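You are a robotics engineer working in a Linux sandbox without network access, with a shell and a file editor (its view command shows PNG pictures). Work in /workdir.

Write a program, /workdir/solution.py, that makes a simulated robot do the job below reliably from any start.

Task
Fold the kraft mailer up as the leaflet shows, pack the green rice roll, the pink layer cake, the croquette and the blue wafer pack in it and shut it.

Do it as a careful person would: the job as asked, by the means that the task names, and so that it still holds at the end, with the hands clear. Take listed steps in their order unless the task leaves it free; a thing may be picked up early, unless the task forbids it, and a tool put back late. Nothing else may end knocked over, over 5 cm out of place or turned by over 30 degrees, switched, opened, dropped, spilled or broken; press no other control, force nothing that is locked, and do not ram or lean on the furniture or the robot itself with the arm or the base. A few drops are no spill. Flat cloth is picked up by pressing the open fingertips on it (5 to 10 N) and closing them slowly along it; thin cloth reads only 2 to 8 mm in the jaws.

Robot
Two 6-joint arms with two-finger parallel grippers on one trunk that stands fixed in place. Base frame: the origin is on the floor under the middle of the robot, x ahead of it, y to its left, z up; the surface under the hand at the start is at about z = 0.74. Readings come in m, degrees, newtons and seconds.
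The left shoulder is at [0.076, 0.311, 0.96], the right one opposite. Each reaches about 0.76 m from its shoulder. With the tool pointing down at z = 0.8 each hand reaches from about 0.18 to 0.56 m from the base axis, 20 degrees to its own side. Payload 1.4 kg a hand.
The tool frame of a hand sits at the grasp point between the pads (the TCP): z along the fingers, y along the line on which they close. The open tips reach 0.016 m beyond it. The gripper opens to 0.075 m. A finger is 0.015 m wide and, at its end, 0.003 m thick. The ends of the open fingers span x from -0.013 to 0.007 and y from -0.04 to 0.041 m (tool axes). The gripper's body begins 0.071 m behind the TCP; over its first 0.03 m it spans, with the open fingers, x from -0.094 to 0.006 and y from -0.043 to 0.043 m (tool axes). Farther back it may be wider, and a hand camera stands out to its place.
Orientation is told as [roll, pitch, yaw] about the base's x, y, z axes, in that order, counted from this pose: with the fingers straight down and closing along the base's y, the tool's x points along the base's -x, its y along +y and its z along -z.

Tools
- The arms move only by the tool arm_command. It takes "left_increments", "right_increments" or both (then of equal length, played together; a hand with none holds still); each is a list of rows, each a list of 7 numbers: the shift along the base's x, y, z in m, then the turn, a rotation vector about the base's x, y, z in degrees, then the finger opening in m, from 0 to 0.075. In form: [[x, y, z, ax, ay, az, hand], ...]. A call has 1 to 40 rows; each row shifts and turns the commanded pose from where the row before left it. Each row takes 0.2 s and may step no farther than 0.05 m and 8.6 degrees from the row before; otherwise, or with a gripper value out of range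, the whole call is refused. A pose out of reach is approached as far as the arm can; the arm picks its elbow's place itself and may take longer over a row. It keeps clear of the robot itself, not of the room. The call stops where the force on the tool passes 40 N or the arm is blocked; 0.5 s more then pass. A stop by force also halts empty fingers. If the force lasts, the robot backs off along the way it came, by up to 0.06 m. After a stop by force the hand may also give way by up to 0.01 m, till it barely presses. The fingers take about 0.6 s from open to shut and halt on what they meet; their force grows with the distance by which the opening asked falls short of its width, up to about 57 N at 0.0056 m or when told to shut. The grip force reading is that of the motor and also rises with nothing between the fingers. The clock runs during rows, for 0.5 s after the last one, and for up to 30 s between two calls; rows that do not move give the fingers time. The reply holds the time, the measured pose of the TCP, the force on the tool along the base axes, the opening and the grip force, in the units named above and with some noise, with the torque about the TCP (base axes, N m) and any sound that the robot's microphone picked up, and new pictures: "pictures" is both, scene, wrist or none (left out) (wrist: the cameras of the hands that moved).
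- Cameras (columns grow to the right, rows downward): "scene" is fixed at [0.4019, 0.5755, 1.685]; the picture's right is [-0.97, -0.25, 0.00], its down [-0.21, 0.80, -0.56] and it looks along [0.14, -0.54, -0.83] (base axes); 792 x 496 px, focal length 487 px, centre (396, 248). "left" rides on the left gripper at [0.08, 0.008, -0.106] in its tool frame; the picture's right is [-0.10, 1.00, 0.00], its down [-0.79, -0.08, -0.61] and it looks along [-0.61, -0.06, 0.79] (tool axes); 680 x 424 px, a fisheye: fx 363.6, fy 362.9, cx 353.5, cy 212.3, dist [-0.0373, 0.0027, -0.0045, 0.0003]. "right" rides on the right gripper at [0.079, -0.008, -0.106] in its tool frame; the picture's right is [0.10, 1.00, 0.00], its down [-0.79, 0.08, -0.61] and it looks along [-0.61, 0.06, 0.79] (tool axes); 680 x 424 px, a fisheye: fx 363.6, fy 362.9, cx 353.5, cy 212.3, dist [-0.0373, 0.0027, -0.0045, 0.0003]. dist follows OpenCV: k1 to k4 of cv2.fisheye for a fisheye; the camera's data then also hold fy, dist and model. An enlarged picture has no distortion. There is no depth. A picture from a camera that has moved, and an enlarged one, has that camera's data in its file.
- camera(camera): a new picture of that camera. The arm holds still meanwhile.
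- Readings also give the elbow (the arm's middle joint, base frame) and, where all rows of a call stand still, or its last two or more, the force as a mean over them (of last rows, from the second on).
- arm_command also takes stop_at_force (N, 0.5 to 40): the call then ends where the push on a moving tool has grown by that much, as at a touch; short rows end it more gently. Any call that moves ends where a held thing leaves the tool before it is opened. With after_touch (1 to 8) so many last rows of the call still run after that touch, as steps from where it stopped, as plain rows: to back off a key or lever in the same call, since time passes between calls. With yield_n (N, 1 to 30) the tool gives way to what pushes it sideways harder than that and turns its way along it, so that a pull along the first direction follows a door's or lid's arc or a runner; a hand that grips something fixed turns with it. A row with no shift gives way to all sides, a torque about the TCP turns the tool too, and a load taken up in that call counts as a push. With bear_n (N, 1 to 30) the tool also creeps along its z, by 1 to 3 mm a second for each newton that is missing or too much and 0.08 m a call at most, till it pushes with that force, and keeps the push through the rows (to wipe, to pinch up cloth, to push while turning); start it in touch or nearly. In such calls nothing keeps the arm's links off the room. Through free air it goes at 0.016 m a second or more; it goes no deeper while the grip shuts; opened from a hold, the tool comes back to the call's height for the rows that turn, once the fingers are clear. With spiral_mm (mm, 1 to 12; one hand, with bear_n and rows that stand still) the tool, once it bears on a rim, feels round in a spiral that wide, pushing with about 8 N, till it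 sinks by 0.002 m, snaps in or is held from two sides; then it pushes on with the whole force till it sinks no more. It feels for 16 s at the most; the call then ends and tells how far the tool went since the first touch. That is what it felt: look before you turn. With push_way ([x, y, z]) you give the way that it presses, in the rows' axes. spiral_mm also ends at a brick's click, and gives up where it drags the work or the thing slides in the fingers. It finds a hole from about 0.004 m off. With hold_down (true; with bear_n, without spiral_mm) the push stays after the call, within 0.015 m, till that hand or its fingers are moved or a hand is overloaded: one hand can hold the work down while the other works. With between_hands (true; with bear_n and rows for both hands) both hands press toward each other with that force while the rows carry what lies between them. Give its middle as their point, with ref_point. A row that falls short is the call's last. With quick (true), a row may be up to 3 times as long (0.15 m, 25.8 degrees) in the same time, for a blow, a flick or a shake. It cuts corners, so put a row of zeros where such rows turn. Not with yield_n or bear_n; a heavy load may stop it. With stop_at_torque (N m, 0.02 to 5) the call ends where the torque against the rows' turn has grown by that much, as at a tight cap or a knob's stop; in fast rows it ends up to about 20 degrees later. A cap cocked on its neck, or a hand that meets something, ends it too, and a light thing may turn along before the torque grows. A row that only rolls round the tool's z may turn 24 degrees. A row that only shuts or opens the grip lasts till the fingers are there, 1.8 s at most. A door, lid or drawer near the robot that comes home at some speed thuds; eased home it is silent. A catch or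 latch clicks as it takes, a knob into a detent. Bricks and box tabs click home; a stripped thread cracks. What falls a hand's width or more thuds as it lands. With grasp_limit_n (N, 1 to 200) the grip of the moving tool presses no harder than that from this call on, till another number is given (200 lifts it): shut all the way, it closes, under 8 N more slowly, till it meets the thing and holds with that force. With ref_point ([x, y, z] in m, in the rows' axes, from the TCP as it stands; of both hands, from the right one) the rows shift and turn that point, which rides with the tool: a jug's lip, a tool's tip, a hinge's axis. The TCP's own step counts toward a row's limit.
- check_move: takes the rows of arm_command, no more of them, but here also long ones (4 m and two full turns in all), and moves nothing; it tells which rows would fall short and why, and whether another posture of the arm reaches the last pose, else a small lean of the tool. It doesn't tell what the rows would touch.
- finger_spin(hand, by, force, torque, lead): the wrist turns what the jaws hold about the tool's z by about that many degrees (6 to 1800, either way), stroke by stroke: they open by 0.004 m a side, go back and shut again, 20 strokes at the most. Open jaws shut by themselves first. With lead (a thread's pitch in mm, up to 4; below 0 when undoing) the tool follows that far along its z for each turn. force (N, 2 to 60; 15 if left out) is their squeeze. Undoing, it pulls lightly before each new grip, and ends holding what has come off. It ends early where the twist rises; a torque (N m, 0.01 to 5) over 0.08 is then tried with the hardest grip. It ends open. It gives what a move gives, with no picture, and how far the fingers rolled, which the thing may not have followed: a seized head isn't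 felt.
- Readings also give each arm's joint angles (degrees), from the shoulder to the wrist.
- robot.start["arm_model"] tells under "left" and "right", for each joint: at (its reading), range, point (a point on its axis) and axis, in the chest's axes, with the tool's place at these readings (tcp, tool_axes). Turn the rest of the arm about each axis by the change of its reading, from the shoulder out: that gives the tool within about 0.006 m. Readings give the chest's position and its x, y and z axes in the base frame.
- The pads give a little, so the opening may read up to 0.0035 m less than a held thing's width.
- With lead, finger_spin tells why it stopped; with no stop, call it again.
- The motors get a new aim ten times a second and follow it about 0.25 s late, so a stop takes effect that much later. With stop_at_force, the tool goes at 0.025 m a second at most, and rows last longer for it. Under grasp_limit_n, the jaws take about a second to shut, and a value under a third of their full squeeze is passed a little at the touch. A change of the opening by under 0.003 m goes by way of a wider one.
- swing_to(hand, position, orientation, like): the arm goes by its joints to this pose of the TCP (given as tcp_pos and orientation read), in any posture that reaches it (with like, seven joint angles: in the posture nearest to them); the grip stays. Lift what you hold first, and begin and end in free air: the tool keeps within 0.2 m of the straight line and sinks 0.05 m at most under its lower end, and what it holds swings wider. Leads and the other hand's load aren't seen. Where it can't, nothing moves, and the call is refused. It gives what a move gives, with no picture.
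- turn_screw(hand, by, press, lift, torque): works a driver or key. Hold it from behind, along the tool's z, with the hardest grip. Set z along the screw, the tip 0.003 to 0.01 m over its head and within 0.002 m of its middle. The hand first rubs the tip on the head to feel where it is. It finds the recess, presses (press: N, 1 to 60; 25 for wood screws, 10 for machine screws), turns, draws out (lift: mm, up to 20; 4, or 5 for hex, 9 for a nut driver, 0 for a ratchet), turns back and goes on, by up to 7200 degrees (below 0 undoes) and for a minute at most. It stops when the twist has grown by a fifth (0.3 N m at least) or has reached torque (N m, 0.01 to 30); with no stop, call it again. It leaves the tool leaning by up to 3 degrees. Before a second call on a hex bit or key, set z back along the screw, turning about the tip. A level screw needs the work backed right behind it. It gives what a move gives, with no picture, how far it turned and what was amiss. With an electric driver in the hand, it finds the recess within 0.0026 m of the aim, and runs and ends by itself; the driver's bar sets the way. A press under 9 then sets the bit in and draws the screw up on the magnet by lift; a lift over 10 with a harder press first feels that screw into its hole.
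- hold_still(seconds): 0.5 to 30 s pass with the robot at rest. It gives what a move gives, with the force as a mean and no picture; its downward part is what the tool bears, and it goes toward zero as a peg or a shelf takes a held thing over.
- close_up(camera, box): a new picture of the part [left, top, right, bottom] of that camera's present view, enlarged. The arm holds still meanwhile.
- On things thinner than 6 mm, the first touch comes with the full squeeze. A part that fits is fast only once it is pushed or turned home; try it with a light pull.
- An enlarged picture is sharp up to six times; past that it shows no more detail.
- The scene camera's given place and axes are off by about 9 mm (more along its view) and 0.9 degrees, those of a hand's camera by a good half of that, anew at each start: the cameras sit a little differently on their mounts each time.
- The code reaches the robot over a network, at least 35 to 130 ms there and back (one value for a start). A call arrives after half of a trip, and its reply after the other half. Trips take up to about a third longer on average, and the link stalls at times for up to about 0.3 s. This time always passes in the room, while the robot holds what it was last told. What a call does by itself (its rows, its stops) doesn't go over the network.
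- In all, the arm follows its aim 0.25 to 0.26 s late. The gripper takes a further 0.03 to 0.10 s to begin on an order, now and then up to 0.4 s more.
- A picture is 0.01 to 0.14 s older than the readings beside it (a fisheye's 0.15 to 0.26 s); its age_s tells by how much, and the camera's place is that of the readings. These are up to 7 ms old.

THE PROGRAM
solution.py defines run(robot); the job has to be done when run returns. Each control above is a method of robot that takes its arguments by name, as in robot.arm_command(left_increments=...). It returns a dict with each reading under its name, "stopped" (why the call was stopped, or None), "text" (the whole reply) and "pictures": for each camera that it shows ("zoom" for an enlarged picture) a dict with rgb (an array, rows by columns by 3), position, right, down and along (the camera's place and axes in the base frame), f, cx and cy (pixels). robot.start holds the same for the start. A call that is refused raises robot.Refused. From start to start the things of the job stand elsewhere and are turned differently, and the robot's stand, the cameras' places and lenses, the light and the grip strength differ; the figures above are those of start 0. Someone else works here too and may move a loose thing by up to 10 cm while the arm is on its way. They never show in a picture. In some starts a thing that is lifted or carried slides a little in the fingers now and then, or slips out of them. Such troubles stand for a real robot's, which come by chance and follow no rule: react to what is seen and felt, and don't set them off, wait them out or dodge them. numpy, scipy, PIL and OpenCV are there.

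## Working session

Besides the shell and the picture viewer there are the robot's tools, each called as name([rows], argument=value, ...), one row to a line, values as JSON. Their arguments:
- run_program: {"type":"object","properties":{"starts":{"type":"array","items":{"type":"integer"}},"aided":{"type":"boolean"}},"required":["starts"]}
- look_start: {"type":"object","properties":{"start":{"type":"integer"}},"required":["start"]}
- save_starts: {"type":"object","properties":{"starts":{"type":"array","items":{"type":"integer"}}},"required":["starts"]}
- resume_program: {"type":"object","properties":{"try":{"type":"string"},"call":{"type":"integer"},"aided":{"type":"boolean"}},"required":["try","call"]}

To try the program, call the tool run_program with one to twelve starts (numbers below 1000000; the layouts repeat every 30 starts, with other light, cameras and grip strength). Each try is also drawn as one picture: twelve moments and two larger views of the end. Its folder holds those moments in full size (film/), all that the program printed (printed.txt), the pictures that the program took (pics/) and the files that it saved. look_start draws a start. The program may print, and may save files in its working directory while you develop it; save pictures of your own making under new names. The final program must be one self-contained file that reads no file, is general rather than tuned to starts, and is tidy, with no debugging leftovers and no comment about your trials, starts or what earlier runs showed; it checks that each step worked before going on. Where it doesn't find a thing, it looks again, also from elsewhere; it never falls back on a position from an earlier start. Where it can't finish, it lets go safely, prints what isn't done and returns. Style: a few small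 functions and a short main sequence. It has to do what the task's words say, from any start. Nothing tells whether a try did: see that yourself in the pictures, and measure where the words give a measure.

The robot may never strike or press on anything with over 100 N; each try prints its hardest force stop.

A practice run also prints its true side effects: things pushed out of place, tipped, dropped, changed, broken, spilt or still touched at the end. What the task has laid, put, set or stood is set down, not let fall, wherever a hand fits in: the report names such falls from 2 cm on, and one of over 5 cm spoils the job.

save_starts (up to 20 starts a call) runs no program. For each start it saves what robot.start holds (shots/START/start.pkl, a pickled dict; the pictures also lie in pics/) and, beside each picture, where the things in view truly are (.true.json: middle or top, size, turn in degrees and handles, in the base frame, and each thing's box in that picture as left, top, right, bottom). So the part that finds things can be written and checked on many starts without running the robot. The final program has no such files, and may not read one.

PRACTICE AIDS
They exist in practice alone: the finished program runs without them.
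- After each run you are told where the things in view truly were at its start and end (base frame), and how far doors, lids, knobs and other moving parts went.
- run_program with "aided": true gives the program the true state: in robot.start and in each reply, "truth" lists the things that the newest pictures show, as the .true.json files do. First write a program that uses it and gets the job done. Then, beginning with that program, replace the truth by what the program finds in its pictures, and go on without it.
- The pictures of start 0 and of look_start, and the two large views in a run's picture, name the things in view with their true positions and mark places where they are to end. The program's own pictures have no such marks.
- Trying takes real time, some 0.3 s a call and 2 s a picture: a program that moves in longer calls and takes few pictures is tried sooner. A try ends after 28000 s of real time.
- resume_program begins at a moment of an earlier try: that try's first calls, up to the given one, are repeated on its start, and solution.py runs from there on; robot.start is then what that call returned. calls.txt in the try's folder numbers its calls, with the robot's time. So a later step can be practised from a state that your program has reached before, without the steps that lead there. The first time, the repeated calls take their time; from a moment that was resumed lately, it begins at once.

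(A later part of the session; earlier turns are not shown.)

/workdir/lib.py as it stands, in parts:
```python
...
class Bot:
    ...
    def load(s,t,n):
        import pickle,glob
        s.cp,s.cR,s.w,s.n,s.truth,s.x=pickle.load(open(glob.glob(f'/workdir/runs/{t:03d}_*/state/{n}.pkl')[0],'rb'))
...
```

```bash
cd /workdir; cat src/h_sides.py src/i_pack.py
```

```text
# ---------------------------------------------------------------- ears and side walls

LETTER = {'left': 'L', 'right': 'R'}


def slanted(card, name, outward, forward):
    """The direction that leans from the vertical to the hand's own side and to the box's front by these angles."""
    return unit(UP + np.tan(np.radians(outward)) * card.way(-SIDE[name], 0) + np.tan(np.radians(forward)) * card.way(0, -1))


def fold_ear(rig, name, wall, most=168):
    """Sweep the ear on this hand's side of the front or back wall round, nearly flat against that wall."""
    card, back = rig.belief.card(), wall == 'back'
    own, ear = card.way(-SIDE[name], 0), f'{wall} ear {LETTER[name]}'
    hinge = Hinge(card.on(wall, -SIDE[name] * 89.4, 84 if back else -84), own, card.R[NAMES.index(wall)][:, 2])
    axes = tool_axes(slanted(card, name, *((42, 22) if back else (25, -8))), own + 0.45 * back * card.way(0, 1))
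    first = card.angle[ear]
    rig.move({name: [(hinge.at(first, 110, 12) + UP * 0.06, axes, 0.0), (hinge.at(first, 85, 12), None, None),
                     (hinge.at(first, 42, 10), None, None)]}, speed=0.04)
    rig.move({name: [(hinge.at(a, 40, 5) - UP * np.interp(a, [70, 130], [0, 0.012 * back]), None, None, 2.5 * hinge.way(a + 90))
                     for a in np.linspace(first, most, 11)[1:]]}, speed=0.02)
    peek(rig, name)  #D
    rig.move({name: [(hinge.at(a, 40, 5), None, None) for a in range(most - 20, 45, -20)]
              + [(hinge.at(30, 90) + UP * 0.05, None, None)]})
    rig.belief.expect(ear, 86, 8)
    rig.belief.doubt('back', 5)


def side_path(card, name):
    """The open hand's way round a side wall: its inner finger raises the flap and rolls the inner wall down."""
    own, front, u = card.way(-SIDE[name], 0), card.way(0, -1), -SIDE[name]
    foot, top = Hinge(card.at(u * 91.7, -15, 0.8), own), Hinge(card.at(u * 88.5, -15, 62.8), UP, -own)

    def pose(hinge, angle, lever, outward, forward, gap, force):
        axes = spin(np.cross(UP, own), outward) @ tool_axes(leaning(front, forward), front)
        across = axes[:, 1] * np.sign(axes[:, 1] @ own)
        return hinge.at(angle, lever, 2) + across * gap / 2000, axes, gap / 1000, force * hinge.way(angle + 90)

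    return [pose(foot, 8, 145, 35, 0, 0, 0), pose(foot, 7, 105, 40, 0, 0, 0), pose(foot, 30, 110, 45, 5, 0, 1),
            pose(foot, 50, 113, 45, 10, 0, 1), pose(foot, 70, 114, 35, 20, 25, 1), pose(foot, 90, 114, 25, 25, 50, 1),
            pose(top, 30, 52, 25, 25, 55, 2), pose(top, 60, 52, 25, 25, 60, 2), pose(top, 90, 52, 25, 25, 62, 2),
            pose(top, 120, 52, 18, 25, 55, 2), pose(top, 150, 52, 8, 25, 34, 1), pose(top, 175, 50, 0, 25, 14, 0)]


def roll_side(rig, name, holder):
    """Raise the side wall on this hand's side, roll its inner wall down and press its tabs home."""
    belief, hand, L = rig.belief, rig.hands[name], LETTER[name]
    path = side_path(belief.card(), name)
    rig.move({name: [(path[0][0] + UP * 0.08, *path[0][1:3]), path[0]]}, speed=0.04)
    holder.roll(9)
    rig.move({name: [path[1]]})
    holder.roll(-9, 8)
    rig.clicks = 0
    rig.move({name: path[2:]}, speed=0.015)
    belief.loosen(4, 1.5)
    tip = path[-1][0]
    for squeeze, push in ((28, 13), (40, 16), (40, 20), (55, 24)):
        rig.move({name: [(tip, None, 0.0)]}, grasp_limit_n=squeeze, rest=2)
        if hand.opening < 0.0035:
            raise Failed(f'the fingers did not catch the {name} wall')
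        for crease in ('outer ', 'top ', 'inner '):
            belief.expect(crease + L, 90, 0.5)
        if hand.opening < 0.009:
            rig.move({name: [(tip, None, 0.0)]}, grasp_limit_n=0.75 * push, rest=1)
            rig.move({name: [(tip - UP * 0.003, None, 0.0, -push * UP)]}, rest=2)
        peek(rig, name, hand.opening, rig.clicks)  #D
        if rig.clicks >= 2:
            rig.move({name: [(tip, None, 0.0)]}, grasp_limit_n=200, rest=2)
            rig.holds[name] = 'outer ' + L
            return
    raise Failed(f'the tabs of the {name} wall did not click home')


def side_hold(rig, name):
    u = -SIDE[name]
    return Hold(rig, name, 'outer ' + LETTER[name], (u * 124, -12, 2.5), (u, -0.55), (0, -1))


def ear_hold(rig, name):
    u = -SIDE[name]
    return Hold(rig, name, 'back ear ' + LETTER[name], (u * 127, 88), (u * 1.07, 1), (u, -1))


def fold_ears(rig, name):
    """Fold in both ears on one hand's side while the other hand holds the front wall."""
    card = rig.look(name, unsure=['back'])
    for wall in ('back', 'front'):
        ear = f'{wall} ear {LETTER[name]}'
        for _ in range(3):
            if card.angle[ear] < 70:
                fold_ear(rig, name, wall)
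                card = rig.look(name, unsure=[ear, 'back'])
        if card.angle[ear] < 70:
            raise Failed(f'the {name} {wall} ear did not stay folded')


def first_ears(rig):
    hold = front_hold(rig, rig.lid_hand).take()
    fold_ears(rig, rig.front_hand)
    hold.release()
    rig.belief.expect('front', 90, 4)
    rig.park(hold.name)


def second_ears(rig):
    rig.look(*HANDS)
    front_hold(rig, rig.front_hand).take().bend({'front': 90})
    fold_ears(rig, rig.lid_hand)


def first_side(rig):
    """While one hand holds the back wall upright by its ear, the other rolls its side wall."""
    name = rig.front_hand
    front = front_hold(rig, name).take()
    hold = ear_hold(rig, rig.lid_hand).take()
    hold.bend({'back': 90, hold.panel: 90}, force=8)
    front.release()
    rig.belief.expect('front', 90, 4)
    rig.park(name)
    if rig.look(name, unsure=['back']).angle['back'] < 82:
        raise Failed('the back wall could not be held upright')
    roll_side(rig, name, hold)
    hold.release()
    rig.belief.expect('back', 89, 2)
    rig.park(hold.name)


def second_side(rig):
    """While one hand holds the finished side wall, the other rolls its own."""
    name, hold = rig.lid_hand, side_hold(rig, rig.front_hand).take()
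    rig.look(name)
    roll_side(rig, name, hold)
    side_hold(rig, name).release()
    rig.park(name)


def centre_box(rig):
    """Set the box where both hands reach into it."""
    place = 0.442, rig.station(0.13, 0.0)[1], -90
    hold = side_hold(rig, rig.front_hand).take()
    hold.carry(*place)
    hold.release()
    rig.park(*HANDS)
    if not rig.look(*HANDS, 'scene', mm=5).near(*place):
        raise Failed('the box could not be set in place')


# ---------------------------------------------------------------- packing

class Snack:
    """A snack's hand, hue and least colour strength, size, the shape of its coloured part, and its place in the box."""

    def __init__(self, name, hand, hue, strength, size, corner, foot, slot):
        self.name, self.hand, self.hue, self.strength, self.slot = name, hand, hue, strength, slot
        self.size = np.array(size) / 1000
        ball = unit(np.array([p for p in np.ndindex(3, 3, 3) if p != (1, 1, 1)]) - 1) * corner / 1000
        core = np.array(list(np.ndindex(2, 2, 2))) * 2 - 1
        self.shape = (core[:, None] * (self.size / 2 - corner / 1000) + ball).reshape(-1, 3)
        self.shape[:, 2] = np.maximum(self.shape[:, 2], foot / 1000 - self.size[2] / 2)

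    def patches(self, picture):
        """The convex outlines of the patches of this snack's colour."""
        log = np.log(cv2.GaussianBlur(picture['rgb'].astype(np.float32), (0, 0), 0.8) + 8)
        colour = ((log[..., 0] - log[..., 1]) + 1j * (log[..., 2] - log[..., 1])) * np.exp(-1j * np.radians(self.hue))
        least = max(self.strength, np.percentile(colour.real, 90) + 0.1)
        mask = (colour.real > least) & (np.abs(colour.imag) < 0.4 * colour.real) & (log.max(2) > 3.6)
        mask = (cv2.blur(mask.astype(np.float32), (3, 3)) > 0.4).astype(np.uint8)
        near = int(0.016 * picture['f'] / max(picture['position'][2] - TABLE, 0.1))
        count, groups = cv2.connectedComponents(cv2.dilate(mask, np.ones((near, near))))
        patches = [np.argwhere((groups == k) & (mask > 0))[:, ::-1] for k in range(1, count)]
        return [cv2.convexHull(np.ascontiguousarray(p, np.int32))[:, 0] + 0.5 for p in patches if len(p) > 25]

    def find(self, belief, picture, z=TABLE + 0.0135):
        """The snack's middle, the yaw of its length, and how well its patch fits (0 to 1); None if it is not seen."""
        cam, best = belief.camera(picture)[0], None

        def footprint(pixels):
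            m = cv2.moments(cv2.convexHull((1000 * on_plane(cam, pixels, z)[:, :2]).astype(np.float32)))
            spread = np.sqrt(np.abs(np.linalg.eigvalsh([[m['mu20'], m['mu11']], [m['mu11'], m['mu02']]])) / max(m['m00'], 1))
            return (np.array([m['m10'], m['m01'], 0.0]) / max(m['m00'], 1) / 1000 + UP * z,
                    np.degrees(np.arctan2(2 * m['mu11'], m['mu20'] - m['mu02'])) / 2, spread + 1e-3)

        for patch in self.patches(picture):
            seen = middle, yaw, _ = footprint(patch)
            if not (0.12 < middle[0] < 0.85 and abs(middle[1]) < 0.75):
                continue
            for _ in range(6):
                drawn = footprint(project(cam, middle + self.shape @ spin(UP, yaw).T))
                middle, yaw = middle + seen[0] - drawn[0], yaw + np.clip(wrap(2 * (seen[1] - drawn[1])) / 2, -15, 15)
            fit = np.prod(np.minimum(seen[2] / drawn[2], drawn[2] / seen[2]))
            if fit > 0.35 and (best is None or fit > best[2]):
                best = middle, yaw, fit
        return best


SNACKS = [Snack('green rice roll', 'left', -114, 0.35, (66, 28, 21), 8, 0, (-42, 29)),
          Snack('blue wafer pack', 'right', 124, 0.26, (59, 32, 18), 3, 0, (25, 28)),
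          Snack('pink layer cake', 'left', 16, 0.38, (54, 32, 20), 1, 12, (-45, -17)),
          Snack('croquette', 'right', -64, 0.62, (66, 27, 21), 10, 0, (22, -18))]


def spot(rig, snack, *cameras):
    """The best sight of a snack in new pictures of these cameras, or None."""
    sights = [snack.find(rig.belief, rig.picture(camera)) for camera in cameras]
    return max([sight for sight in sights if sight], key=lambda sight: sight[2], default=None)


def search(rig, snack):
    """Look for a snack from several places until it is seen."""
    side = SIDE[snack.hand]
    for x, y, camera in ((0.38, 0.38, -AHEAD), (0.36, 0.25, side * LEFT), (0.34, 0.45, side * LEFT - AHEAD),
                         (0.34, 0.3, -side * LEFT - AHEAD), (0.45, 0.3, -AHEAD)):
        rig.travel({snack.hand: (np.array([x, side * y, 0.98]), tool_axes(UP, camera), 0.0)})
        sight = spot(rig, snack, snack.hand)
        if not sight or sight[2] < 0.6:
            sight = max([s for s in (sight, spot(rig, snack, 'scene')) if s], key=lambda s: s[2], default=None)
        if sight:
            return sight
    raise Failed(f'the {snack.name} was not found')


def grip_axes(hand, tip, yaw):
    """The most upright way of the hand to span a snack that lies at this yaw, with its lean; None if out of reach."""
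    home = unit((hand.chain.points[1] - tip) * [1, 1, 0])
    for lean, tilt, twist in ((0, 0, 0), (0, 6, 0), (12, 6, 0), (24, 8, 0), (24, 10, 10), (34, 10, 10)):
        for way in sorted((spin(UP, yaw + half) @ AHEAD for half in (0, 180)), key=lambda way: -way @ home):
            way = spin(UP, np.clip(np.degrees(np.arcsin(np.cross(way, home)[2])), -twist, twist)) @ way
            across = np.cross(UP, way)
            axes = spin(way, -tilt * np.sign(across @ home)) @ tool_axes(leaning(way, lean), way)
            if all(hand.reaches(tip + UP * z, axes) for z in (0.0, 0.06)):
                return axes
    return None


def lower(rig, name, tip, slack):
    """Go gently down to a point. Returns whether the fingertips got to within so much of its height."""
    rig.move({name: [(tip, None, None)]}, speed=0.007)
    return rig.hands[name].pose()[0][2] < tip[2] + slack


def holds(rig, snack):
    return 0.014 < rig.hands[snack.hand].opening < snack.size[1] + 0.008


def pick(rig, snack, sight):
    """Close in on a snack, looking on the way, and take it. Returns whether the hand holds it."""
    name, height = snack.hand, 0.06
    for _ in range(6):
        tip = sight[0] * [1, 1, 0] + UP * (TABLE + 0.007)
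        axes = grip_axes(rig.hands[name], tip, sight[1])
        if axes is None:
            coax(rig, snack, sight)
            return False
        rig.travel({name: (tip + UP * height, axes, 0.062)})
        before, sight = sight, spot(rig, snack, name)
        log('pick', snack.name, height, sight and (sight[0] * 1000, round(sight[1]), round(sight[2], 2)), rig.robot.seen.get(snack.name, {}).get('centre'), rig.robot.seen.get(snack.name, {}).get('yaw'))  #D
        if not sight:
            return False
        if np.linalg.norm(sight[0] - before[0]) > 0.009 or abs(wrap(2 * (sight[1] - before[1]))) > 16:
            rig.move({name: [(tip + UP * 0.06, None, None)]})
            height = 0.06
        elif height > 0.03:
            height = 0.026
        else:
            tip[:2] = sight[0][:2]
            if lower(rig, name, tip, 0.009):
                rig.move({name: [(None, None, 0.0)]}, grasp_limit_n=14, rest=2)
            rig.move({name: [(tip + UP * 0.05, None, None)]}, speed=0.012)
            return holds(rig, snack)
    return False


def place(rig, snack):
    """Carry a snack to its place in the box and set it down there. Returns whether it was still held by then."""
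    name, hand, belief, (u, v) = snack.hand, rig.hands[snack.hand], rig.belief, snack.slot
    lean, forward = min(np.degrees(np.arcsin(-hand.aim[1][2, 0])), 22), 21 * (v > 0)
    shy = v - 0.3 * forward

    def pose(u, v, z):
        card = belief.card()
        return card.at(u, v, z), tool_axes(slanted(card, name, lean, forward), card.way(-SIDE[name], 0)), 0.0

    rig.travel({name: pose(-SIDE[name] * 200, -20, 95)})
    for _ in range(4):
        if not holds(rig, snack):
            return False
        rig.move({name: [pose(u, -10, 95)]})
        picture = rig.picture(name)
        belief.loosen(8, 4)
        belief.update([picture])
        tip = hand.pose()[0]
        sight = snack.find(belief, picture, tip[2] + 0.0065)
        off = 1000 * (sight[0] - tip) @ belief.card().axes[:, 0] + 4 * -SIDE[name] if sight else 0.0
        off = np.clip(off - np.clip(off, -2, 2), -20, 20)
        log('held', snack.name, round(hand.opening, 4), sight and (belief.card().local(sight[0]) - belief.card().local(tip), round(sight[1]), round(sight[2], 2)))  #D
        rig.move({name: [pose(u - off, shy, 80)]})
        if lower(rig, name, pose(u - off, shy, 46)[0], 0.009) and lower(rig, name, pose(u - off, v, 5)[0], 0.01):
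            held, width = holds(rig, snack), hand.opening
            rig.move({name: [(None, None, width + more) for more in (0.0, 0.004, 0.008, 0.01)]}, grasp_limit_n=200, rest=1)
            rig.move({name: [(pose(u - off, v - 0.6 * forward, 40)[0], None, None), (pose(u, -15, 100)[0], None, None)]}, speed=0.02)
            return held
    raise Failed(f'the {snack.name} would not go down into the box')


def coax(rig, snack, sight):
    """Draw a snack that lies beyond the hand's grasp nearer, with the fingertips on its top."""
    name, hand = snack.hand, rig.hands[snack.hand]
    home = unit((hand.chain.points[1] - sight[0]) * [1, 1, 0])
    top = sight[0] + UP * snack.size[2] / 2
    axes = hand.within_reach(top + UP * 0.04, tool_axes(UP, SIDE[name] * np.cross(home, UP) + 0.3 * home))
    rig.travel({name: (top + UP * 0.04, axes, 0.0)})
    sight = spot(rig, snack, name) or sight
    way = spin(UP, sight[1]) @ AHEAD
    top = sight[0] + UP * snack.size[2] / 2 + way * np.sign(way @ home) * 0.012
    rig.move({name: [(top + UP * 0.015, None, None)]})
    lower(rig, name, top - UP * 0.004, 1.0)
    rig.move({name: [(top, None, None, -4 * UP), (top + home * 0.05, None, None, 2 * home - 4 * UP)]}, speed=0.01)
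    rig.lift_off(name, 0.06)


def packed(rig, snack):
    """Whether the hand above the box sees the snack lie in it, clear of where the wings and the tuck go."""
    picture = rig.picture(snack.hand)
    rig.belief.loosen(5, 3)
    rig.belief.update([picture])
    sight = snack.find(rig.belief, picture, TABLE + 0.012)
    log('packed', snack.name, sight and (rig.belief.card().local(sight[0]), round(sight[1]), round(sight[2], 2)))  #D
    return bool(sight) and (np.abs(rig.belief.card().local(sight[0])[:2]) < [56, 44]).all()


def pack(rig):
    for snack in SNACKS:
        for _ in range(7):
            if pick(rig, snack, search(rig, snack)) and place(rig, snack) and packed(rig, snack):
                break
        else:
            raise Failed(f'the {snack.name} could not be packed')
        rig.park(snack.hand)
```

```bash
cd /workdir; cat src/j_lid.py src/k_main.py; cat lg.sh; cat tmp/ed.py; cat reach.py; cat mont.py; cat rr.py
```

```text
# ---------------------------------------------------------------- the lid

def follow(rig, angles, poses, speed=0.02):
    """Take creases to new angles, with each hand posed by a function of the card."""
    belief = rig.belief
    end = belief.x.copy()
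    end[[belief.index(crease) for crease in angles]] = np.radians(list(angles.values()))
    count = 2 + int(np.abs(end - belief.x).max() / np.radians(10))
    cards = [Card(state) for state in np.linspace(belief.x[belief.CARD], end[belief.CARD], count)[1:]]
    rig.move({name: [pose(card) for card in cards] for name, pose in poses.items()}, speed=speed, turning=6)
    for crease, angle in angles.items():
        belief.expect(crease, angle, 4)
    belief.loosen(3, 1.5)


def lid_hold(rig):
    return Hold(rig, 'right', 'lid', (53, 196, 0.8), (1.43, 1), (-1, 1.43))


def wing_hinge(card):
    lid = card.R[NAMES.index('lid')]
    return Hinge(card.on('lid', 83.3, 196), lid[:, 0], lid[:, 2])


def wing_path(card, hold):
    """The open hand's way round the right wing: one finger folds it flat, the other backs the lid."""
    hinge, axes = wing_hinge(card), hold.pose(card)[1]
    stations = ((-15, 75, 20), (-20, 34, 20), (0, 32, 20), (30, 32, 32), (60, 32, 43), (90, 32, 45), (110, 32, 38),
                (130, 32, 27), (150, 31, 16), (170, 30, 6))
    return [(hinge.at(angle, lever, 2) - hinge.up * gap / 2000, axes, gap / 1000,
             np.interp(angle, [0, 90, 150], [0, 3, 0]) * hinge.way(angle + 90)) for angle, lever, gap in stations]


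def fingertip(panel, point, axes, force):
    """A pose function for shut fingertips that push on the outer face of a panel."""
    k = NAMES.index(panel)
    return lambda card: (card.on(panel, *point), axes, 0.0, force * card.R[k][:, 2])


def right_wing(rig):
    """While the left hand steadies the lid, the right one folds its wing flat and pinches wing and lid together."""
    rig.look(*HANDS, mm=4)
    steady = Hold(rig, 'left', 'lid', (-60, 208), (-1.43, 1), (-1, -1.43), 85)
    steady.take()
    card, hold = rig.look('right'), lid_hold(rig)
    path = wing_path(card, hold)
    rig.travel({'right': (path[0][0] + card.axes @ [0.02, -0.04, 0.03], *path[0][1:3])})
    rig.move({'right': path[:1]})
    rig.move({'right': path[1:]}, speed=0.015)
    rig.move({'right': [(*hold.pose(card), 0.0)]}, rest=3)
    rig.belief.expect('wing R', 172, 1)
    steady.release()


def left_wing(rig):
    """The left hand pushes its wing in, and the right one lowers the lid until that wing is inside the wall."""
    card = rig.look('left')
    axes = tool_axes(slanted(card, 'left', 55, 0), card.way(-1, 0))
    wing = fingertip('wing L', (-121, 192, -5), axes, 2)
    rig.move({'left': [(card.on('wing L', u, v, -12), axes, 0.0) for u, v in ((-175, 200), (-121, 192))]}, speed=0.04)
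    follow(rig, {'wing L': 102}, {'left': wing})
    peek(rig, 'left')  #D
    follow(rig, {'lid': 45}, {'left': wing, 'right': rig.riding('right', 'lid')})
    card = rig.belief.card()
    rig.move({'left': [(card.on('wing L', -121, 192, -20), None, None),
                       (card.on('wing L', -121, 192, -60) + UP * 0.05, None, None)]})
    rig.belief.expect('wing L', 88, 4)


def tuck_in(rig):
    """The left fingertips bend the tuck and keep it bent while the right hand lowers it behind the front wall."""
    belief, k = rig.belief, NAMES.index('tuck')
    card = belief.card()
    axes = tool_axes(slanted(card, 'left', 25, 28), card.way(-1, 0))
    rig.travel({'left': (card.at(-130, -30, 210), axes, 0.0)})
    card = rig.look(*HANDS)
    keep, first, force = rig.riding('right', 'lid'), card.angle['lid'], np.array([0.0, 0.0, 3.0])
    rig.move({'left': [(card.on('tuck', -5, 280, off), axes, 0.0) for off in (-35, -10)]})
    for lid, tuck in [(first, a) for a in range(10, 111, 10)] + [(46, 114), (52, 113), (58, 111), (64, 108), (72, 103)]:
        belief.expect('lid', lid, 3)
        belief.expect('tuck', tuck, 4)
        card = belief.card()
        goal = card.on('tuck', -5, 233.8 + np.interp(tuck if lid < 46 else 118, [80, 118], [47, 36]), -3)
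        for _ in range(3):
            push = card.R[k] @ force
            rig.move({'left': [(goal, axes, 0.0, push)], 'right': [(*keep(card), -push * [1, 1, 0.7])]})
            short = (goal - rig.hands['left'].pose()[0]) @ card.R[k] * [0, 1, 1]
            force = np.clip(force + 200 * short, [0, -4, 0], [0, 4, 12])
            if np.linalg.norm(short) < 0.004:
                break
        if lid >= 46: peek(rig, 'left', force)  #D
    rig.move({'left': [(card.on('tuck', -5, 264, -25), None, None), (card.at(-20, -85, 135), None, None)],
              'right': [(None, None, None)]})
    belief.expect('tuck', 100, 5)


def shut_lid(rig):
    """The left hand takes the lid over, the right one draws out from under it, and the left one presses it shut."""
    card = rig.belief.card()
    axes = tool_axes(slanted(card, 'left', 20, 0), card.way(-1, 0))
    rig.move({'left': [(card.on('lid', -15, 195, -40), axes, 0.0)]})
    card = rig.look('left')
    finger = fingertip('lid', (-15, 195, -2), axes, 3)
    rig.move({'left': [(card.on('lid', -15, 195, -8), axes, 0.0), finger(card)]}, speed=0.01)
    (tip, grip), (across, along, inward) = rig.hands['right'].aim, card.R[NAMES.index('lid')].T
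    pivot = tip + 0.03 * across
    rig.move({'right': [(pivot + spin(along, a) @ (tip - pivot) - up * inward, spin(along, a) @ grip, gap) for a, gap, up in
                        ((0, 0.004, 0), (7, 0.009, 0), (14, 0.018, 0.002), (22, 0.032, 0.005))]}, turning=4)
    peek(rig, 'left')  #D
    tip, grip = rig.hands['right'].aim
    rig.move({'right': [(tip - 0.1 * grip[:, 2], None, None)]}, speed=0.015)
    rig.belief.expect('wing R', 100, 5)
    rig.park('right')
    rig.look('right', mm=8)
    press_lid(rig)


def press_lid(rig):
    """The left fingertips push the lid down onto the walls and hold it there a while."""
    card = rig.belief.card()
    finger = fingertip('lid', (-15, 195, -2), tool_axes(slanted(card, 'left', 20, 0), card.way(-1, 0)), 3)
    follow(rig, {'lid': 90, 'tuck': 88}, {'left': finger})
    rig.move({'left': [(None, None, None, -8 * UP)]})
    rig.wait(6)
    peek(rig, 'left')  #D
    rig.lift_off('left')
    rig.park('left')
    rig.belief.expect('lid', 87, 6)
    if rig.look(*HANDS, 'scene').angle['lid'] < 86:
        raise Failed('the lid did not stay shut')


# ---------------------------------------------------------------- the job

STEPS = (lay_out, crease_front, raise_back, turn_round, raise_front, first_ears, second_ears, first_side, second_side,
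         centre_box, pack, right_wing, left_wing, tuck_in, shut_lid)


def let_go(rig):
    """Open both hands, draw them back and up, and see how the mailer stands."""
    troubles = Failed, rig.robot.Refused
    for name, hand in rig.hands.items():
        tip, axes = hand.pose()
        back = np.clip(0.93 - tip[2], 0, 0.08)
        with suppress(*troubles):
            rig.move({name: [(tip, axes, max(hand.opening, 0.012) + 0.012)]}, grasp_limit_n=200, rest=2)
            rig.move({name: [(tip + back * (0.4 * UP - axes[:, 2]), None, None)]}, speed=0.015)
    rig.holds.clear()
    for name in HANDS:
        with suppress(*troubles):
            rig.park(name)
    boxed = min(rig.belief.card().angle['outer ' + side] for side in 'LR') > 45
    loose = [crease for crease in CREASES if crease.startswith(('lid', 'tuck', 'wing') if boxed else ('front', 'back'))]
    for crease in loose:
        rig.belief.doubt(crease, 4)
    rig.look(*HANDS, 'scene', mm=8, unsure=loose)


def attempt(rig, step):
    """Do a step, letting go and starting it afresh if it goes wrong. Returns what was wrong in the end, or None."""
    for _ in range(3):
        try:
            return step(rig)
        except (Failed, rig.robot.Refused) as error:
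            trouble = error
            log('RETRY', step.__name__, error)  #D
            let_go(rig)
    return trouble


def run(robot):
    rig = Rig(robot)
    for k, step in enumerate(STEPS):
        trouble = attempt(rig, step)
        if trouble:
            print(f'Stopped: {trouble}. Not done:', ', '.join(s.__name__.replace('_', ' ') for s in STEPS[k:]))
            return
    print('The mailer is folded, packed and shut.')
#!/bin/bash
# lg.sh RUN_START [from-step] [lines]
sed -n "/^== ${2:-lay_out}/,\$p" /workdir/runs/$1/log.txt | grep -v '^  File\|^    \|^Traceback\|^$' | cut -c1-${4:-190} | head -n ${3:-60}
def sub(f,a,b,n=1):
    f='/workdir/'+f; s=open(f).read(); assert s.count(a)>=1,(f,a); open(f,'w').write(s.replace(a,b) if n==0 else s.replace(a,b,n))
def between(f,a,b,new):
    """replace from the start of a up to (not including) b"""
    f='/workdir/'+f; s=open(f).read(); i=s.index(a); j=s.index(b,i) if b else len(s); open(f,'w').write(s[:i]+new+s[j:])
"""kinematic dry run of the steps at a given room"""
import dev,sys
from dev import *
start=pickle.load(open('/workdir/shots/0/start.pkl','rb'))
class Fake:
    Refused=KeyError; start=start; seen={}; n=0
    def reply(s):
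        r={'text':'heard: click, click','stopped':None}
        for h,H in s.rig.hands.items():
            q=H.chain.inverse(*H.told,H.aim_q)[0]; full=np.zeros(7); full[Chain.JOINTS]=np.degrees(q)
            r.update({h+'_joint angles':full,h+'_tcp_pos':H.told[0],h+'_orientation':Rotation.from_matrix(H.told[1]@DOWN).as_euler('xyz',degrees=True),h+'_wrist_force':np.zeros(3),h+'_gripper_width':max(H.told_opening,s.w)})
        return r
    def arm_command(s,**k): return s.reply()
    def hold_still(s,**k): return s.reply()
dev.log=lambda *a:None; dev.peek=lambda *a:None
Rig.look=lambda s,*a,**k:s.belief.card(); Rig.picture=lambda s,c:None; Belief.update=lambda *a:None; Snack.find=lambda *a:None
W={}; Hand.STIFFNESS=Hand.STIFFNESS*1e6
def st(self,*a):
    r=dev._steer(self,*a); P=self.chain.forward(self.aim_q)[2]; d=np.linalg.norm(P[3]-P[1]); w=W.setdefault((NOW[0],self.name[0]),[0,0,None])
    if self.miss>w[0]: w[0]=self.miss; w[2]=np.degrees(self.aim_q).round().astype(int).tolist()
    w[1]=max(w[1],d); return r
Hand.steer=st; NOW=['']
_exp=Belief.expect
Belief.expect=lambda s,c,a,g:_exp(s,c,{('front',25):36,('back',9):13}.get((c,a),a),g)
def dry(room,edge=0.26,last=None):
    W.clear(); f=Fake(); f.w=0.006; rig=Rig(f); f.rig=rig; rig.room=room
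    x,y,b=rig.station(0.245,0.38); side=1 if y>-0.031 else -1; rig.lid_hand,rig.front_hand=HANDS[::side]; b=90*side-90; c=Card(np.r_[0,0,np.radians(b),np.zeros(16)])
    rig.belief.x[54:57]=[*(np.array([max(x,edge+0.1),y-0.03*side])-c.at(*HUB,0)[:2]),np.radians(b)]
    NOW[0]='pre'; rig.park(*HANDS)
    for step in STEPS[1:]:
        NOW[0]=step.__name__
        if step.__name__=='pack':
            for s in SNACKS:
                NOW[0]='place '+s.name[:5]; f.w=0.028; rig.move({s.hand:[(np.array([0.4,SIDE[s.hand]*0.35,0.82]),tool_axes(UP,-AHEAD),0.0)]}); place(rig,s); f.w=0.006; rig.park(s.hand)
        else:
            try: step(rig)
            except Failed as e: print(step.__name__,e); break
        if step.__name__==last: break
    print('room',room,'y %.2f %.2f %.2f'%(y,rig.station(0.25,0.42)[1],rig.station(0.17,0.42)[1]),'edge',edge)
    for k,w in W.items():
        if w[0]>0.004 or w[1]>0.497: print('   ',k,'%.3f %.3f'%tuple(w[:2]),w[2] if w[0]>0.004 else '')
if __name__=='__main__':
    for room in eval(sys.argv[1]): dry(room[:2],*room[2:])
#!/usr/bin/env python3
import sys,glob,os
from tools import *
# usage: mont.py run(or 'last') pattern cols scale [from to]
run=sys.argv[1]
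if run=='last': run=sorted(glob.glob('/workdir/runs/*'))[-1]
elif not os.path.isdir(run): run=sorted(glob.glob(f'/workdir/runs/{int(run):03d}_*'))[-1]
fs=sorted(sum([glob.glob(f'{run}/pics/*{p}*.png') if not p.startswith('@') else glob.glob(f'{run}/{p[1:]}*') for p in sys.argv[2].split(',')],[]))
if len(sys.argv)>5: fs=fs[int(sys.argv[5]):int(sys.argv[6])]
print(run,[os.path.basename(f)[:-4] for f in fs])
montage([np.array(Image.open(f).convert('RGB')) for f in fs],int(sys.argv[3]),'/workdir/tmp/v.png',float(sys.argv[4]),[os.path.basename(f)[:-4] for f in fs])
import pickle,glob,sys,numpy as np
np.set_printoptions(precision=1,suppress=True,linewidth=220)
run,h,a,b=sys.argv[1],sys.argv[2],int(sys.argv[3]),int(sys.argv[4])
d=sorted(glob.glob('runs/*'))[-1] if run=='last' else sorted(glob.glob(f'runs/{int(run):03d}_*'))[-1] if run.isdigit() else 'runs/'+run
for n in range(a,b+1):
    try: r=pickle.load(open(f'{d}/rec/{n:04d}.pkl','rb'))
    except FileNotFoundError: continue
    if r['call']=='camera':
        print(n,'cam',r['kw']['camera'],[(t['name'][:8],t['centre'],t['yaw']) for t in r.get('truth',[]) if len(sys.argv)>5 and any(w in t['name'] for w in sys.argv[5].split(','))]); continue
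    odd=[l for l in r['text'].split('\n') if not l.startswith(('stops so far','clock','left_','right_','left joints','right joints','chest'))]
    print(n,r['clock'],{k[0]:len(v) for k,v in r['kw'].items() if 'incr' in k},np.array(r[h+'_tcp_pos'])*1000,'F',r[h+'_wrist_force'],'w',r[h+'_gripper_width'],r[h+'_grip_force'],r['stopped'] or '',odd or '')
```

```bash
cd /workdir; nproc; free -g | head -2; ./lg.sh 079_start0 lay_out 150 200
```

```text
2
               total        used        free      shared  buff/cache   available
Mem:               3           0           3           0           0           3
== lay_out 0
4 l130 r153 s136 0.56 E(467,-24,64) T-E(-3,0,-1)
table 0.316 [-0.276, 0.292] 0.0 1
off [-0.8  3.4  0. ] -63.6
12 l136 r129 s134 0.88 E(426,-28,24) T-E(-3,1,-0)
off [ 13.2 -52.9   0. ] -24.3
20 l85 r165 s154 0.87 E(425,-100,3) T-E(-3,2,0)
off [-6.5 14.2  0. ] -2.8
== crease_front 20
25 r163 0.99 E(426,-102,3) T-E(-3,2,0)
scoop 0
33 r110 0.93 E(425,-101,2) T-E(-1,2,1) front 42/42
== raise_back 35
41 l101 0.95 E(420,-95,5) T-E(3,1,-1) front 33/42
scoop 0
49 l133 0.96 E(419,-98,5) T-E(4,2,-1) front 33/41 back 17/16
53 peek E(419,-98,5) T-E(4,2,-1) front 33/41 back 147/16 lid -7/-0 beL -21/0 beR -21/0 | tip [-3. 13. 25.] aim [-0. 14. 12.] F [-2.  4.  8.]
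59 l86 r52 0.99 E(419,-100,5) T-E(4,4,-1) back 86/83 lid 0/3 beL -9/-7 beR -9/-6
== turn_round 59
67 l172 0.98 E(436,-2,-75) T-E(5,2,-1) front 77/78 back 82/82
72 l201 r192 0.98 E(437,-1,-75) T-E(6,-0,-1)
== raise_front 72
78 r209 0.98 E(423,6,-90) T-E(5,-0,-1) front 90/91 back 78/79
85 peek E(423,6,-90) T-E(9,3,-1) front 164/91 feL -78/0 feR -79/0 | tip [-71.  -3.  19.] aim [-66.   5.  25.] F [-1. -6. 16.]
87 l105 0.95 E(423,7,-90) T-E(9,2,-1) front 118/92 feL -44/-31 feR -44/-20
RETRY raise_front the left hand missed the panel that it was to pinch
98 l179 r164 s162 0.88 E(425,14,-91) T-E(5,-2,-0) feR -44/-24
104 r205 0.96 E(422,2,-89) T-E(4,-3,-1) front 90/90 feR -44/-24
111 peek E(422,2,-89) T-E(6,-2,-1) front 164/90 feL -71/-37 feR -80/-24 | tip [-73.   0.  20.] aim [-66.   5.  25.] F [-3. -7. 16.]
113 l137 0.99 E(420,0,-89) T-E(8,-0,-1) front 98/97 feL -44/-41 feR -46/-45
== first_ears 118
119 r214 0.98 E(421,2,-89) T-E(7,-2,-1) front 90/90
122 peek E(421,2,-89) T-E(7,1,1) back 73/78 beR 162/-9 | tip [52. 55. 21.] aim [51. 50. 17.] F [ 2. -3.  2.]
124 r140 0.99 E(423,5,-88) T-E(5,-2,-0) beR 83/85
127 peek E(423,5,-88) T-E(5,-3,-0) feR 172/-46 | tip [ 51. -48.  25.] aim [ 51. -45.  27.] F [ 1.  2. -0.]
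129 r135 0.99 E(423,5,-88) T-E(5,-3,0) feR 89/85
== second_ears 131
133 l169 r133 0.99 E(422,7,-87) T-E(5,-5,-1)
138 l177 0.98 E(425,5,-88) T-E(3,-3,-1)
141 peek E(425,5,-88) T-E(2,-7,-3) back 52/73 beL 172/-8 | tip [-52.  57.  18.] aim [-51.  53.  18.] F [-2. -2.  2.]
143 l154 1.00 E(424,5,-89) T-E(3,-7,-1) beL 89/86
146 peek E(424,5,-89) T-E(5,-6,-1) back 62/63 feL 171/-43 | tip [-49. -52.  23.] aim [-51. -44.  26.] F [-3. -4. -0.]
148 l120 0.99 E(423,5,-89) T-E(6,-6,-1) feL 89/85
== first_side 148
155 r143 0.97 E(422,3,-89) T-E(7,-4,-1) back 90/90
RETRY first_side the fingers did not catch the right wall
170 l146 r151 s132 0.81 E(426,6,-89) T-E(5,-7,-1) tR 15/-2
180 r133 0.98 E(426,6,-90) T-E(7,-7,-1)
  ! 185 stopped in row 22 (right hand): the held thing left the tool; the commanded pose is now th 
190 peek E(426,6,-90) T-E(9,-7,-0) feR 90/82 beR 90/84 oR 90/90 tR 85/90 iR 95/90 | tip [ 90. -19.   8.] aim [ 89. -15.  10.] F [-0. -1. 13.] 0.006 0
  ! 193  heard: click, click
194 peek E(426,6,-90) T-E(8,-8,-0) feR 90/82 tR 88/90 iR 92/90 | tip [ 91. -21.   7.] aim [ 89. -15.  10.] F [ 1. -2. 16.] 0.0061 2
== second_side 197
198 l132 0.96 E(427,5,-90) T-E(8,-7,-1) feR 90/82
  ! 206  heard: click, click
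207 peek E(427,5,-90) T-E(8,-11,-1) oL 90/90 tL 88/90 iL 92/90 feR 90/82 | tip [-83. -16.   8.] aim [-89. -15.  10.] F [ 0. -2. 15.] 0.0062 2
== centre_box 210
216 l130 r197 s104 0.69 E(443,-2,-90) T-E(6,-6,-1)
== pack 216
pick green rice roll 0.06 (array([500.6, 393.2, 753.5]), -66, np.float64(0.9)) [0.519, 0.379, 0.754] -67.0
pick green rice roll 0.026 (array([501.3, 393.1, 753.5]), -67, np.float64(0.9)) [0.519, 0.379, 0.754] -67.0
228 l115 0.99 E(443,-5,-90) T-E(6,-3,-1)
held green rice roll 0.0277 (array([ 7.3, -1.8,  6.5]), -86, np.float64(0.88))
234 l145 0.99 E(447,-5,-90) T-E(6,-6,-1)
packed green rice roll (array([-38.3,  17.6,  12. ]), -89, np.float64(0.97))
pick blue wafer pack 0.06 (array([ 539.1, -356.9,  753.5]), 63, np.float64(0.91)) [0.539, -0.363, 0.753] 61.0
pick blue wafer pack 0.026 (array([ 537.9, -357.1,  753.5]), 63, np.float64(0.88)) [0.539, -0.363, 0.753] 61.0
247 r80 0.98 E(449,-2,-90) T-E(4,-9,-1)
held blue wafer pack 0.0318 (array([ 3.3, -2.9,  6.5]), 88, np.float64(0.91))
252 r97 0.97 E(456,1,-89) T-E(5,-8,-1)
held blue wafer pack 0.0318 (array([ 3.1, -2.7,  6.5]), 86, np.float64(0.92))
257 r84 0.99 E(464,7,-92) T-E(5,-9,-2)
held blue wafer pack 0.0318 (array([ 2.7, -3.6,  6.5]), 90, np.float64(0.91))
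262 r93 0.98 E(471,10,-92) T-E(5,-7,-2)
held blue wafer pack 0.0318 (array([ 3.3, -2.9,  6.5]), 86, np.float64(0.92))
RETRY pack the blue wafer pack would not go down into the box
274 l169 r206 s149 0.64 E(479,14,-93) T-E(5,-7,-2)
pick green rice roll 0.06 (array([511.9,  27.2, 753.5]), 81, np.float64(0.94)) [0.518, 0.022, 0.752] -100.0
pick green rice roll 0.06 (array([516.6,  17.9, 753.5]), 80, np.float64(0.94)) [0.524, 0.012, 0.752] -101.0
pick green rice roll 0.06 (array([522.3,   9.5, 753.5]), 79, np.float64(0.95)) [0.527, 0.004, 0.753] -102.0
  MISS 286 left 0.012 [27. 79. 15. 79. 84. 46.]
  ! 287 stopped in row 17 (left hand): the force on the tool passed its limit at 40 N (the reading 
RETRY pack a hand was stopped on its way
  MISS 288 left 0.005 [28. 79. 15. 84. 80.  6.]
  ! 289 stopped in row 3 (left hand): the force on the tool passed its limit at 40 N (the readings left hand out of reach, approached as far as the arm can: row 3 (row 3: the arm can't take that pose 
296 l80 r5 s20 0.20>0.51 JUMP {'x': -60, 'lid': -23, 'wing R': 45} E(404,2,-84) T-E(50,15,-92) front 84/91 back 86/87 lid -1/-20 wR 0/43
pick green rice roll 0.06 (array([491.8,   7.3, 753.5]), 7, np.float64(0.98)) [0.497, 0.001, 0.752] -174.0
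pick green rice roll 0.026 (array([488.6,   7.4, 753.5]), 7, np.float64(0.95)) [0.497, 0.001, 0.753] -174.0
308 l105 0.56>0.61 JUMP {'y': -15, 'yaw': -3} E(418,-18,-86) T-E(36,35,-90) lid -1/-20 wR 0/43
held green rice roll 0.0281 (array([ 1.6, -1.4,  6.5]), -75, np.float64(0.85))
313 l74 0.67 E(424,-26,-84) T-E(36,34,-91) lid -2/-20 wR 0/43
held green rice roll 0.0277 (array([ 3.5, -1. ,  6.5]), -80, np.float64(0.82))
318 l79 0.68 E(432,-34,-83) T-E(35,33,-91) lid -1/-19 wR 0/43
held green rice roll 0.0277 (array([ 2.7, -2.1,  6.5]), -79, np.float64(0.82))
323 l83 0.66 E(443,-44,-82) T-E(34,35,-91) lid -2/-19 wR 0/43
held green rice roll 0.0277 (array([ 3.5, -1.1,  6.5]), -78, np.float64(0.84))
RETRY pack the green rice roll would not go down into the box
335 l78 r27 s44 0.49>0.54 JUMP {'y': 15, 'yaw': 6, 'tuck': 38} E(448,-48,-80) T-E(34,31,-91) lid -1/-25 tuck 0/46 wR 0/47
FAILED the green rice roll would not go down into the box
```

```bash
cd /workdir; ./lg.sh 079_start22 crease_front 45 160; echo; ./lg.sh 079_start25 crease_front 60 160
```

```text
== crease_front 44
49 r139 0.93 E(415,-93,4) T-E(-0,2,1)
scoop 1
57 r110 0.92 E(412,-95,4) T-E(3,4,1) front 46/46
== raise_back 59
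65 l103 0.98 E(412,-92,5) T-E(4,7,0) front 37/46
scoop 0
73 l138 0.95 E(411,-94,5) T-E(5,9,0) front 37/45
scoop 0
81 l140 0.95 E(411,-94,5) T-E(4,8,0) front 36/44
scoop 0
89 l139 0.95 E(411,-94,5) T-E(4,8,1) front 36/44
scoop 0
97 l139 0.95 E(411,-94,5) T-E(4,8,1) front 36/43
RETRY raise_back the back wall could not be lifted off the table
106 l160 r102 s123 0.86 E(414,-95,4) T-E(2,5,-0)
112 l111 0.97 E(413,-92,5) T-E(3,6,0) front 31/36
scoop 0
120 l139 0.95 E(413,-93,5) T-E(3,7,0)
scoop 0
128 l139 0.95 E(413,-93,5) T-E(3,6,1)
scoop 1
136 l140 0.95 E(412,-93,5) T-E(3,6,1)
scoop 0
144 l139 0.95 E(412,-94,5) T-E(3,7,1)
RETRY raise_back the back wall could not be lifted off the table
153 l160 r90 s116 0.86 E(413,-94,5) T-E(3,4,-0) front 35/35
159 l112 0.98 E(413,-92,5) T-E(3,6,1) front 31/35
scoop 1
167 l140 0.95 E(413,-92,6) T-E(3,6,0)
scoop 1
175 l139 0.95 E(413,-93,6) T-E(3,7,1)
scoop 0
183 l140 0.95 E(412,-93,6) T-E(4,6,1) front 34/35
scoop 1
191 l140 0.96 E(415,-93,6) T-E(0,6,1)
RETRY raise_back the back wall could not be lifted off the table
200 l161 r92 s119 0.86 E(413,-95,5) T-E(4,3,-0)
FAILED the back wall could not be lifted off the table

== crease_front 28
33 l97 0.84 E(364,-84,173) T-E(1,-2,-1)
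scoop 6
41 l124 0.92>0.96 JUMP {'front': -23} E(361,-85,173) T-E(4,-1,-1)
scoop 0
49 l125 0.90>0.96 JUMP {'front': -23} E(361,-85,173) T-E(4,-1,-1)
scoop 4
57 l124 0.90>0.96 JUMP {'front': -23} E(361,-85,173) T-E(4,-1,-1)
scoop 2
65 l125 0.91>0.96 JUMP {'front': -23} E(360,-84,173) T-E(5,-2,-1)
RETRY crease_front the front wall could not be lifted off the table
74 l106 r216 s189 0.93 E(376,-77,171) T-E(4,-5,-1)
79 l105 0.84 E(376,-77,171) T-E(4,-5,-1)
scoop 8
87 l124 0.91>0.96 JUMP {'front': -23} E(377,-80,171) T-E(3,-2,-1)
  ! 88 stopped in row 7 (left hand): the force on the tool passed its limit at 40 N (the readings 
RETRY crease_front a hand was stopped on its way
97 l151 r205 s204 0.94 E(377,-79,172) T-E(2,-5,-2)
102 l133 0.87 E(378,-74,172) T-E(3,-5,-2)
scoop 0
110 l105 0.98 E(378,-75,172) T-E(3,-4,-2) front 42/41
== raise_back 112
118 r118 0.98 E(377,-78,171) T-E(4,-8,-2) front 35/41
scoop 15
scoop 16
scoop 22
scoop 14
scoop 11
scoop 12
scoop 13
scoop 11
148 r143 0.97 E(378,-76,171) T-E(3,-10,-2)
scoop 15
scoop 15
scoop 14
scoop 20
scoop 12
scoop 9
171 r142 0.97 E(378,-76,171) T-E(4,-9,-2) back 16/15
175 peek E(378,-76,171) T-E(4,-9,-2) back 153/15 lid -17/-0 beL -39/1 beR -39/-0 | tip [-0. 24. 21.] aim [-0. 14. 12.] F [ 1.  5. 13.]
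181 l39 r164 0.98 E(379,-75,171) T-E(3,-10,-2) back 90/85 lid -4/4 beL -19/-15 beR -19/-14
== turn_round 181
189 r209 0.96 E(411,-153,240) T-E(0,-11,-1) front 78/78 back 86/86
194 l177 r235 0.96 E(411,-152,241) T-E(0,-11,-2)
== raise_front 194
  ! 195  right hand out of reach, approached as far as the arm can: row 9 (row 9: the arm would meet the robot's body; short by 0.02 m and 
200 l171 0.98 E(403,-160,255) T-E(-1,-10,-2) front 88/90
207 peek E(403,-160,255) T-E(-0,-11,-1) front 165/90 feL -82/1 feR -79/0 | tip [71.  0. 22.] aim [66.  5. 25.] F [ 2. -9. 23.]
209 r109 0.99 E(401,-161,256) T-E(2,-10,-2) front 98/99 feL -46/-45 feR -45/-44
== first_ears 214
215 l189 0.97 E(403,-159,256) T-E(-0,-12,-2) front 89/91
218 peek E(403,-159,256) T-E(-1,-14,-4) back 77/85 beL 162/-17 | tip [-54.  52.  22.] aim [-51.  47.  16.] F [-1. -0.  0.]
220 l143 0.99 E(403,-162,255) T-E(-2,-11,-3) beL 82/87
223 peek E(403,-162,255) T-E(-2,-10,-2) feL 172/-46 | tip [-49. -49.  23.] aim [-51. -44.  27.] F [ 2.  8. -1.]
225 l126 0.99 E(404,-164,255) T-E(-3,-8,-2) feL 89/85
== second_ears 227
229 l123 r148 0.97 E(404,-164,255) T-E(-3,-8,-2)
234 r142 0.95 E(405,-163,256) T-E(-2,-9,-2)
  MISS 234 right 0.015 [ -22.   14.  118.   36.   60. -118.]
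237 peek E(405,-163,256) T-E(0,-6,-0) back 69/79 beR 172/-18 | tip [53. 55. 19.] aim [51. 50. 17.] F [ 1. -1.  4.]
```

```bash
cd /workdir; cat > tmp/tr.py <<'E'
import pickle,glob,sys
run,a,b=sys.argv[1],int(sys.argv[2]),int(sys.argv[3]); keys=sys.argv[4].split(',')
for n in range(a,b+1):
    try: r=pickle.load(open(f'/workdir/runs/{run}/rec/{n:04d}.pkl','rb'))
    except FileNotFoundError: continue
    if r.get('truth') and r.get('pictures'):
        print(n,[(t['name'].replace('kraft mailer ',''),t.get('now',t.get('centre'))) for t in r['truth'] if any(t['name'].endswith(k) for k in keys)])
E
python3 tmp/tr.py 079_start25 28 175 "front wall,back wall,lid,tuck flap"; python3 tmp/tr.py 079_start22 60 120 "front wall,back wall,lid,tuck flap"; python3 rr.py 079_start25 left 34 57
```

```text
28 [('tuck flap', 0.4), ('lid', 0.0), ('back wall', -0.1), ('front wall', 0.2)]
33 [('back wall', 0.0), ('front wall', 0.2), ('lid', -0.0)]
41 [('front wall', 0.0), ('back wall', 0.0)]
49 [('front wall', 0.0), ('back wall', 0.0)]
57 [('front wall', 0.0), ('back wall', 0.0)]
65 [('front wall', 0.0), ('back wall', 0.0)]
72 [('tuck flap', 0.4), ('lid', -0.0), ('back wall', -0.0), ('front wall', 0.4)]
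73 [('tuck flap', 0.4), ('lid', -0.0), ('back wall', -0.0), ('front wall', 0.4)]
74 [('tuck flap', 0.4), ('lid', -0.0), ('back wall', -0.0), ('front wall', 0.4)]
79 [('back wall', 0.0), ('front wall', 0.4), ('lid', 0.0)]
87 [('front wall', 0.0), ('back wall', 0.0)]
95 [('tuck flap', 0.4), ('lid', -0.0), ('back wall', 0.0), ('front wall', 0.1)]
96 [('tuck flap', 0.4), ('lid', -0.0), ('back wall', 0.0), ('front wall', 0.1)]
97 [('tuck flap', 0.4), ('lid', -0.0), ('back wall', 0.0), ('front wall', 0.1)]
102 [('back wall', 0.0), ('front wall', 0.1), ('lid', 0.0)]
110 [('back wall', 0.0), ('front wall', 41.7), ('lid', -0.0)]
118 [('front wall', 35.2), ('tuck flap', 0.4), ('back wall', -0.0), ('lid', -0.0)]
148 [('front wall', 35.2), ('back wall', 0.0)]
171 [('front wall', 35.3), ('back wall', 16.0), ('tuck flap', 1.2)]
175 [('back wall', 152.9), ('front wall', 35.3), ('lid', -17.4), ('tuck flap', -0.1)]
65 [('front wall', 36.9), ('tuck flap', 0.6), ('back wall', -0.0), ('lid', 0.0)]
73 [('front wall', 36.7), ('back wall', -0.0)]
81 [('front wall', 36.3), ('back wall', 0.0)]
89 [('front wall', 36.2), ('back wall', -0.0)]
97 [('front wall', 36.2), ('back wall', 0.0)]
104 [('tuck flap', 0.0), ('lid', 0.0), ('front wall', 35.2), ('back wall', -0.0)]
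105 [('tuck flap', 0.0), ('lid', 0.0), ('front wall', 35.2), ('back wall', -0.0)]
106 [('tuck flap', 0.0), ('lid', 0.0), ('front wall', 35.2), ('back wall', -0.0)]
112 [('front wall', 30.6), ('tuck flap', 0.0), ('back wall', -0.0), ('lid', -0.0)]
120 [('front wall', 31.3), ('back wall', -0.0)]
34 69.0 {'l': 14} [377.5   4.1 757.8] F [-2.6, 2.3, 5.4] w 0.0659 0.2  
35 72.5 {'l': 14} [377.7  -7.4 759.7] F [5.1, -9.4, 2.5] w 0.0656 0.0  
36 75.1 {'l': 10} [375.5 -13.  758.1] F [2.1, 4.4, 4.9] w 0.0662 1.1  
37 76.7 {'l': 5} [376.6  -9.7 770.6] F [3.5, -1.2, 0.6] w 0.0662 0.1  
38 78.9 {'l': 8} [362.8 -52.9 817.1] F [-2.5, 1.7, 0.0] w 0.0662 0.0  
39 82.5 {} [362.7 -53.1 817.1] F [-0.5, 0.9, 0.2] w 0.0662 0.0  
40 83.7 {'l': 3} [372.3   4.1 823.7] F [2.8, -1.5, -2.7] w 0.0662 0.1  
41 cam left []
42 85.9 {'l': 7} [375.6   5.9 757.6] F [2.2, -0.8, 4.8] w 0.0661 0.0  
43 89.3 {'l': 14} [374.3  -9.5 759.4] F [4.2, -6.3, 2.9] w 0.0659 0.0  
44 91.9 {'l': 10} [372.7 -14.8 758.2] F [4.4, 0.7, 4.8] w 0.0659 0.5  
45 93.5 {'l': 5} [374.4  -5.2 770.4] F [7.6, -2.0, 1.5] w 0.066 0.9  
46 95.9 {'l': 8} [357.4 -50.7 813.6] F [-7.0, 5.2, 1.7] w 0.0659 0.1  
47 99.5 {} [358.4 -51.1 814.5] F [-1.0, 1.4, 0.4] w 0.0659 0.0  
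48 100.7 {'l': 3} [373.9   2.8 825.4] F [4.3, -2.0, -1.6] w 0.0659 0.1  
49 cam left []
50 102.9 {'l': 7} [376.4   2.6 757.3] F [2.5, 0.3, 7.4] w 0.0659 0.0  
51 106.3 {'l': 14} [374.4 -12.  759.5] F [3.3, -9.0, 2.9] w 0.0658 0.1  
52 108.9 {'l': 10} [371.9 -17.8 758.1] F [-5.0, 6.1, 6.1] w 0.0661 0.9  
53 110.5 {'l': 5} [374.2 -12.3 771. ] F [-0.9, 1.5, 0.9] w 0.066 0.1  
54 112.7 {'l': 8} [361.1 -53.  815.7] F [5.3, -2.7, -1.3] w 0.066 0.0  
55 116.2 {} [361.2 -52.9 815.5] F [-1.4, -0.2, -0.3] w 0.066 0.1  
56 117.4 {'l': 3} [375.1   4.7 823.1] F [3.2, -2.3, -0.5] w 0.066 0.0  
57 cam left []
```

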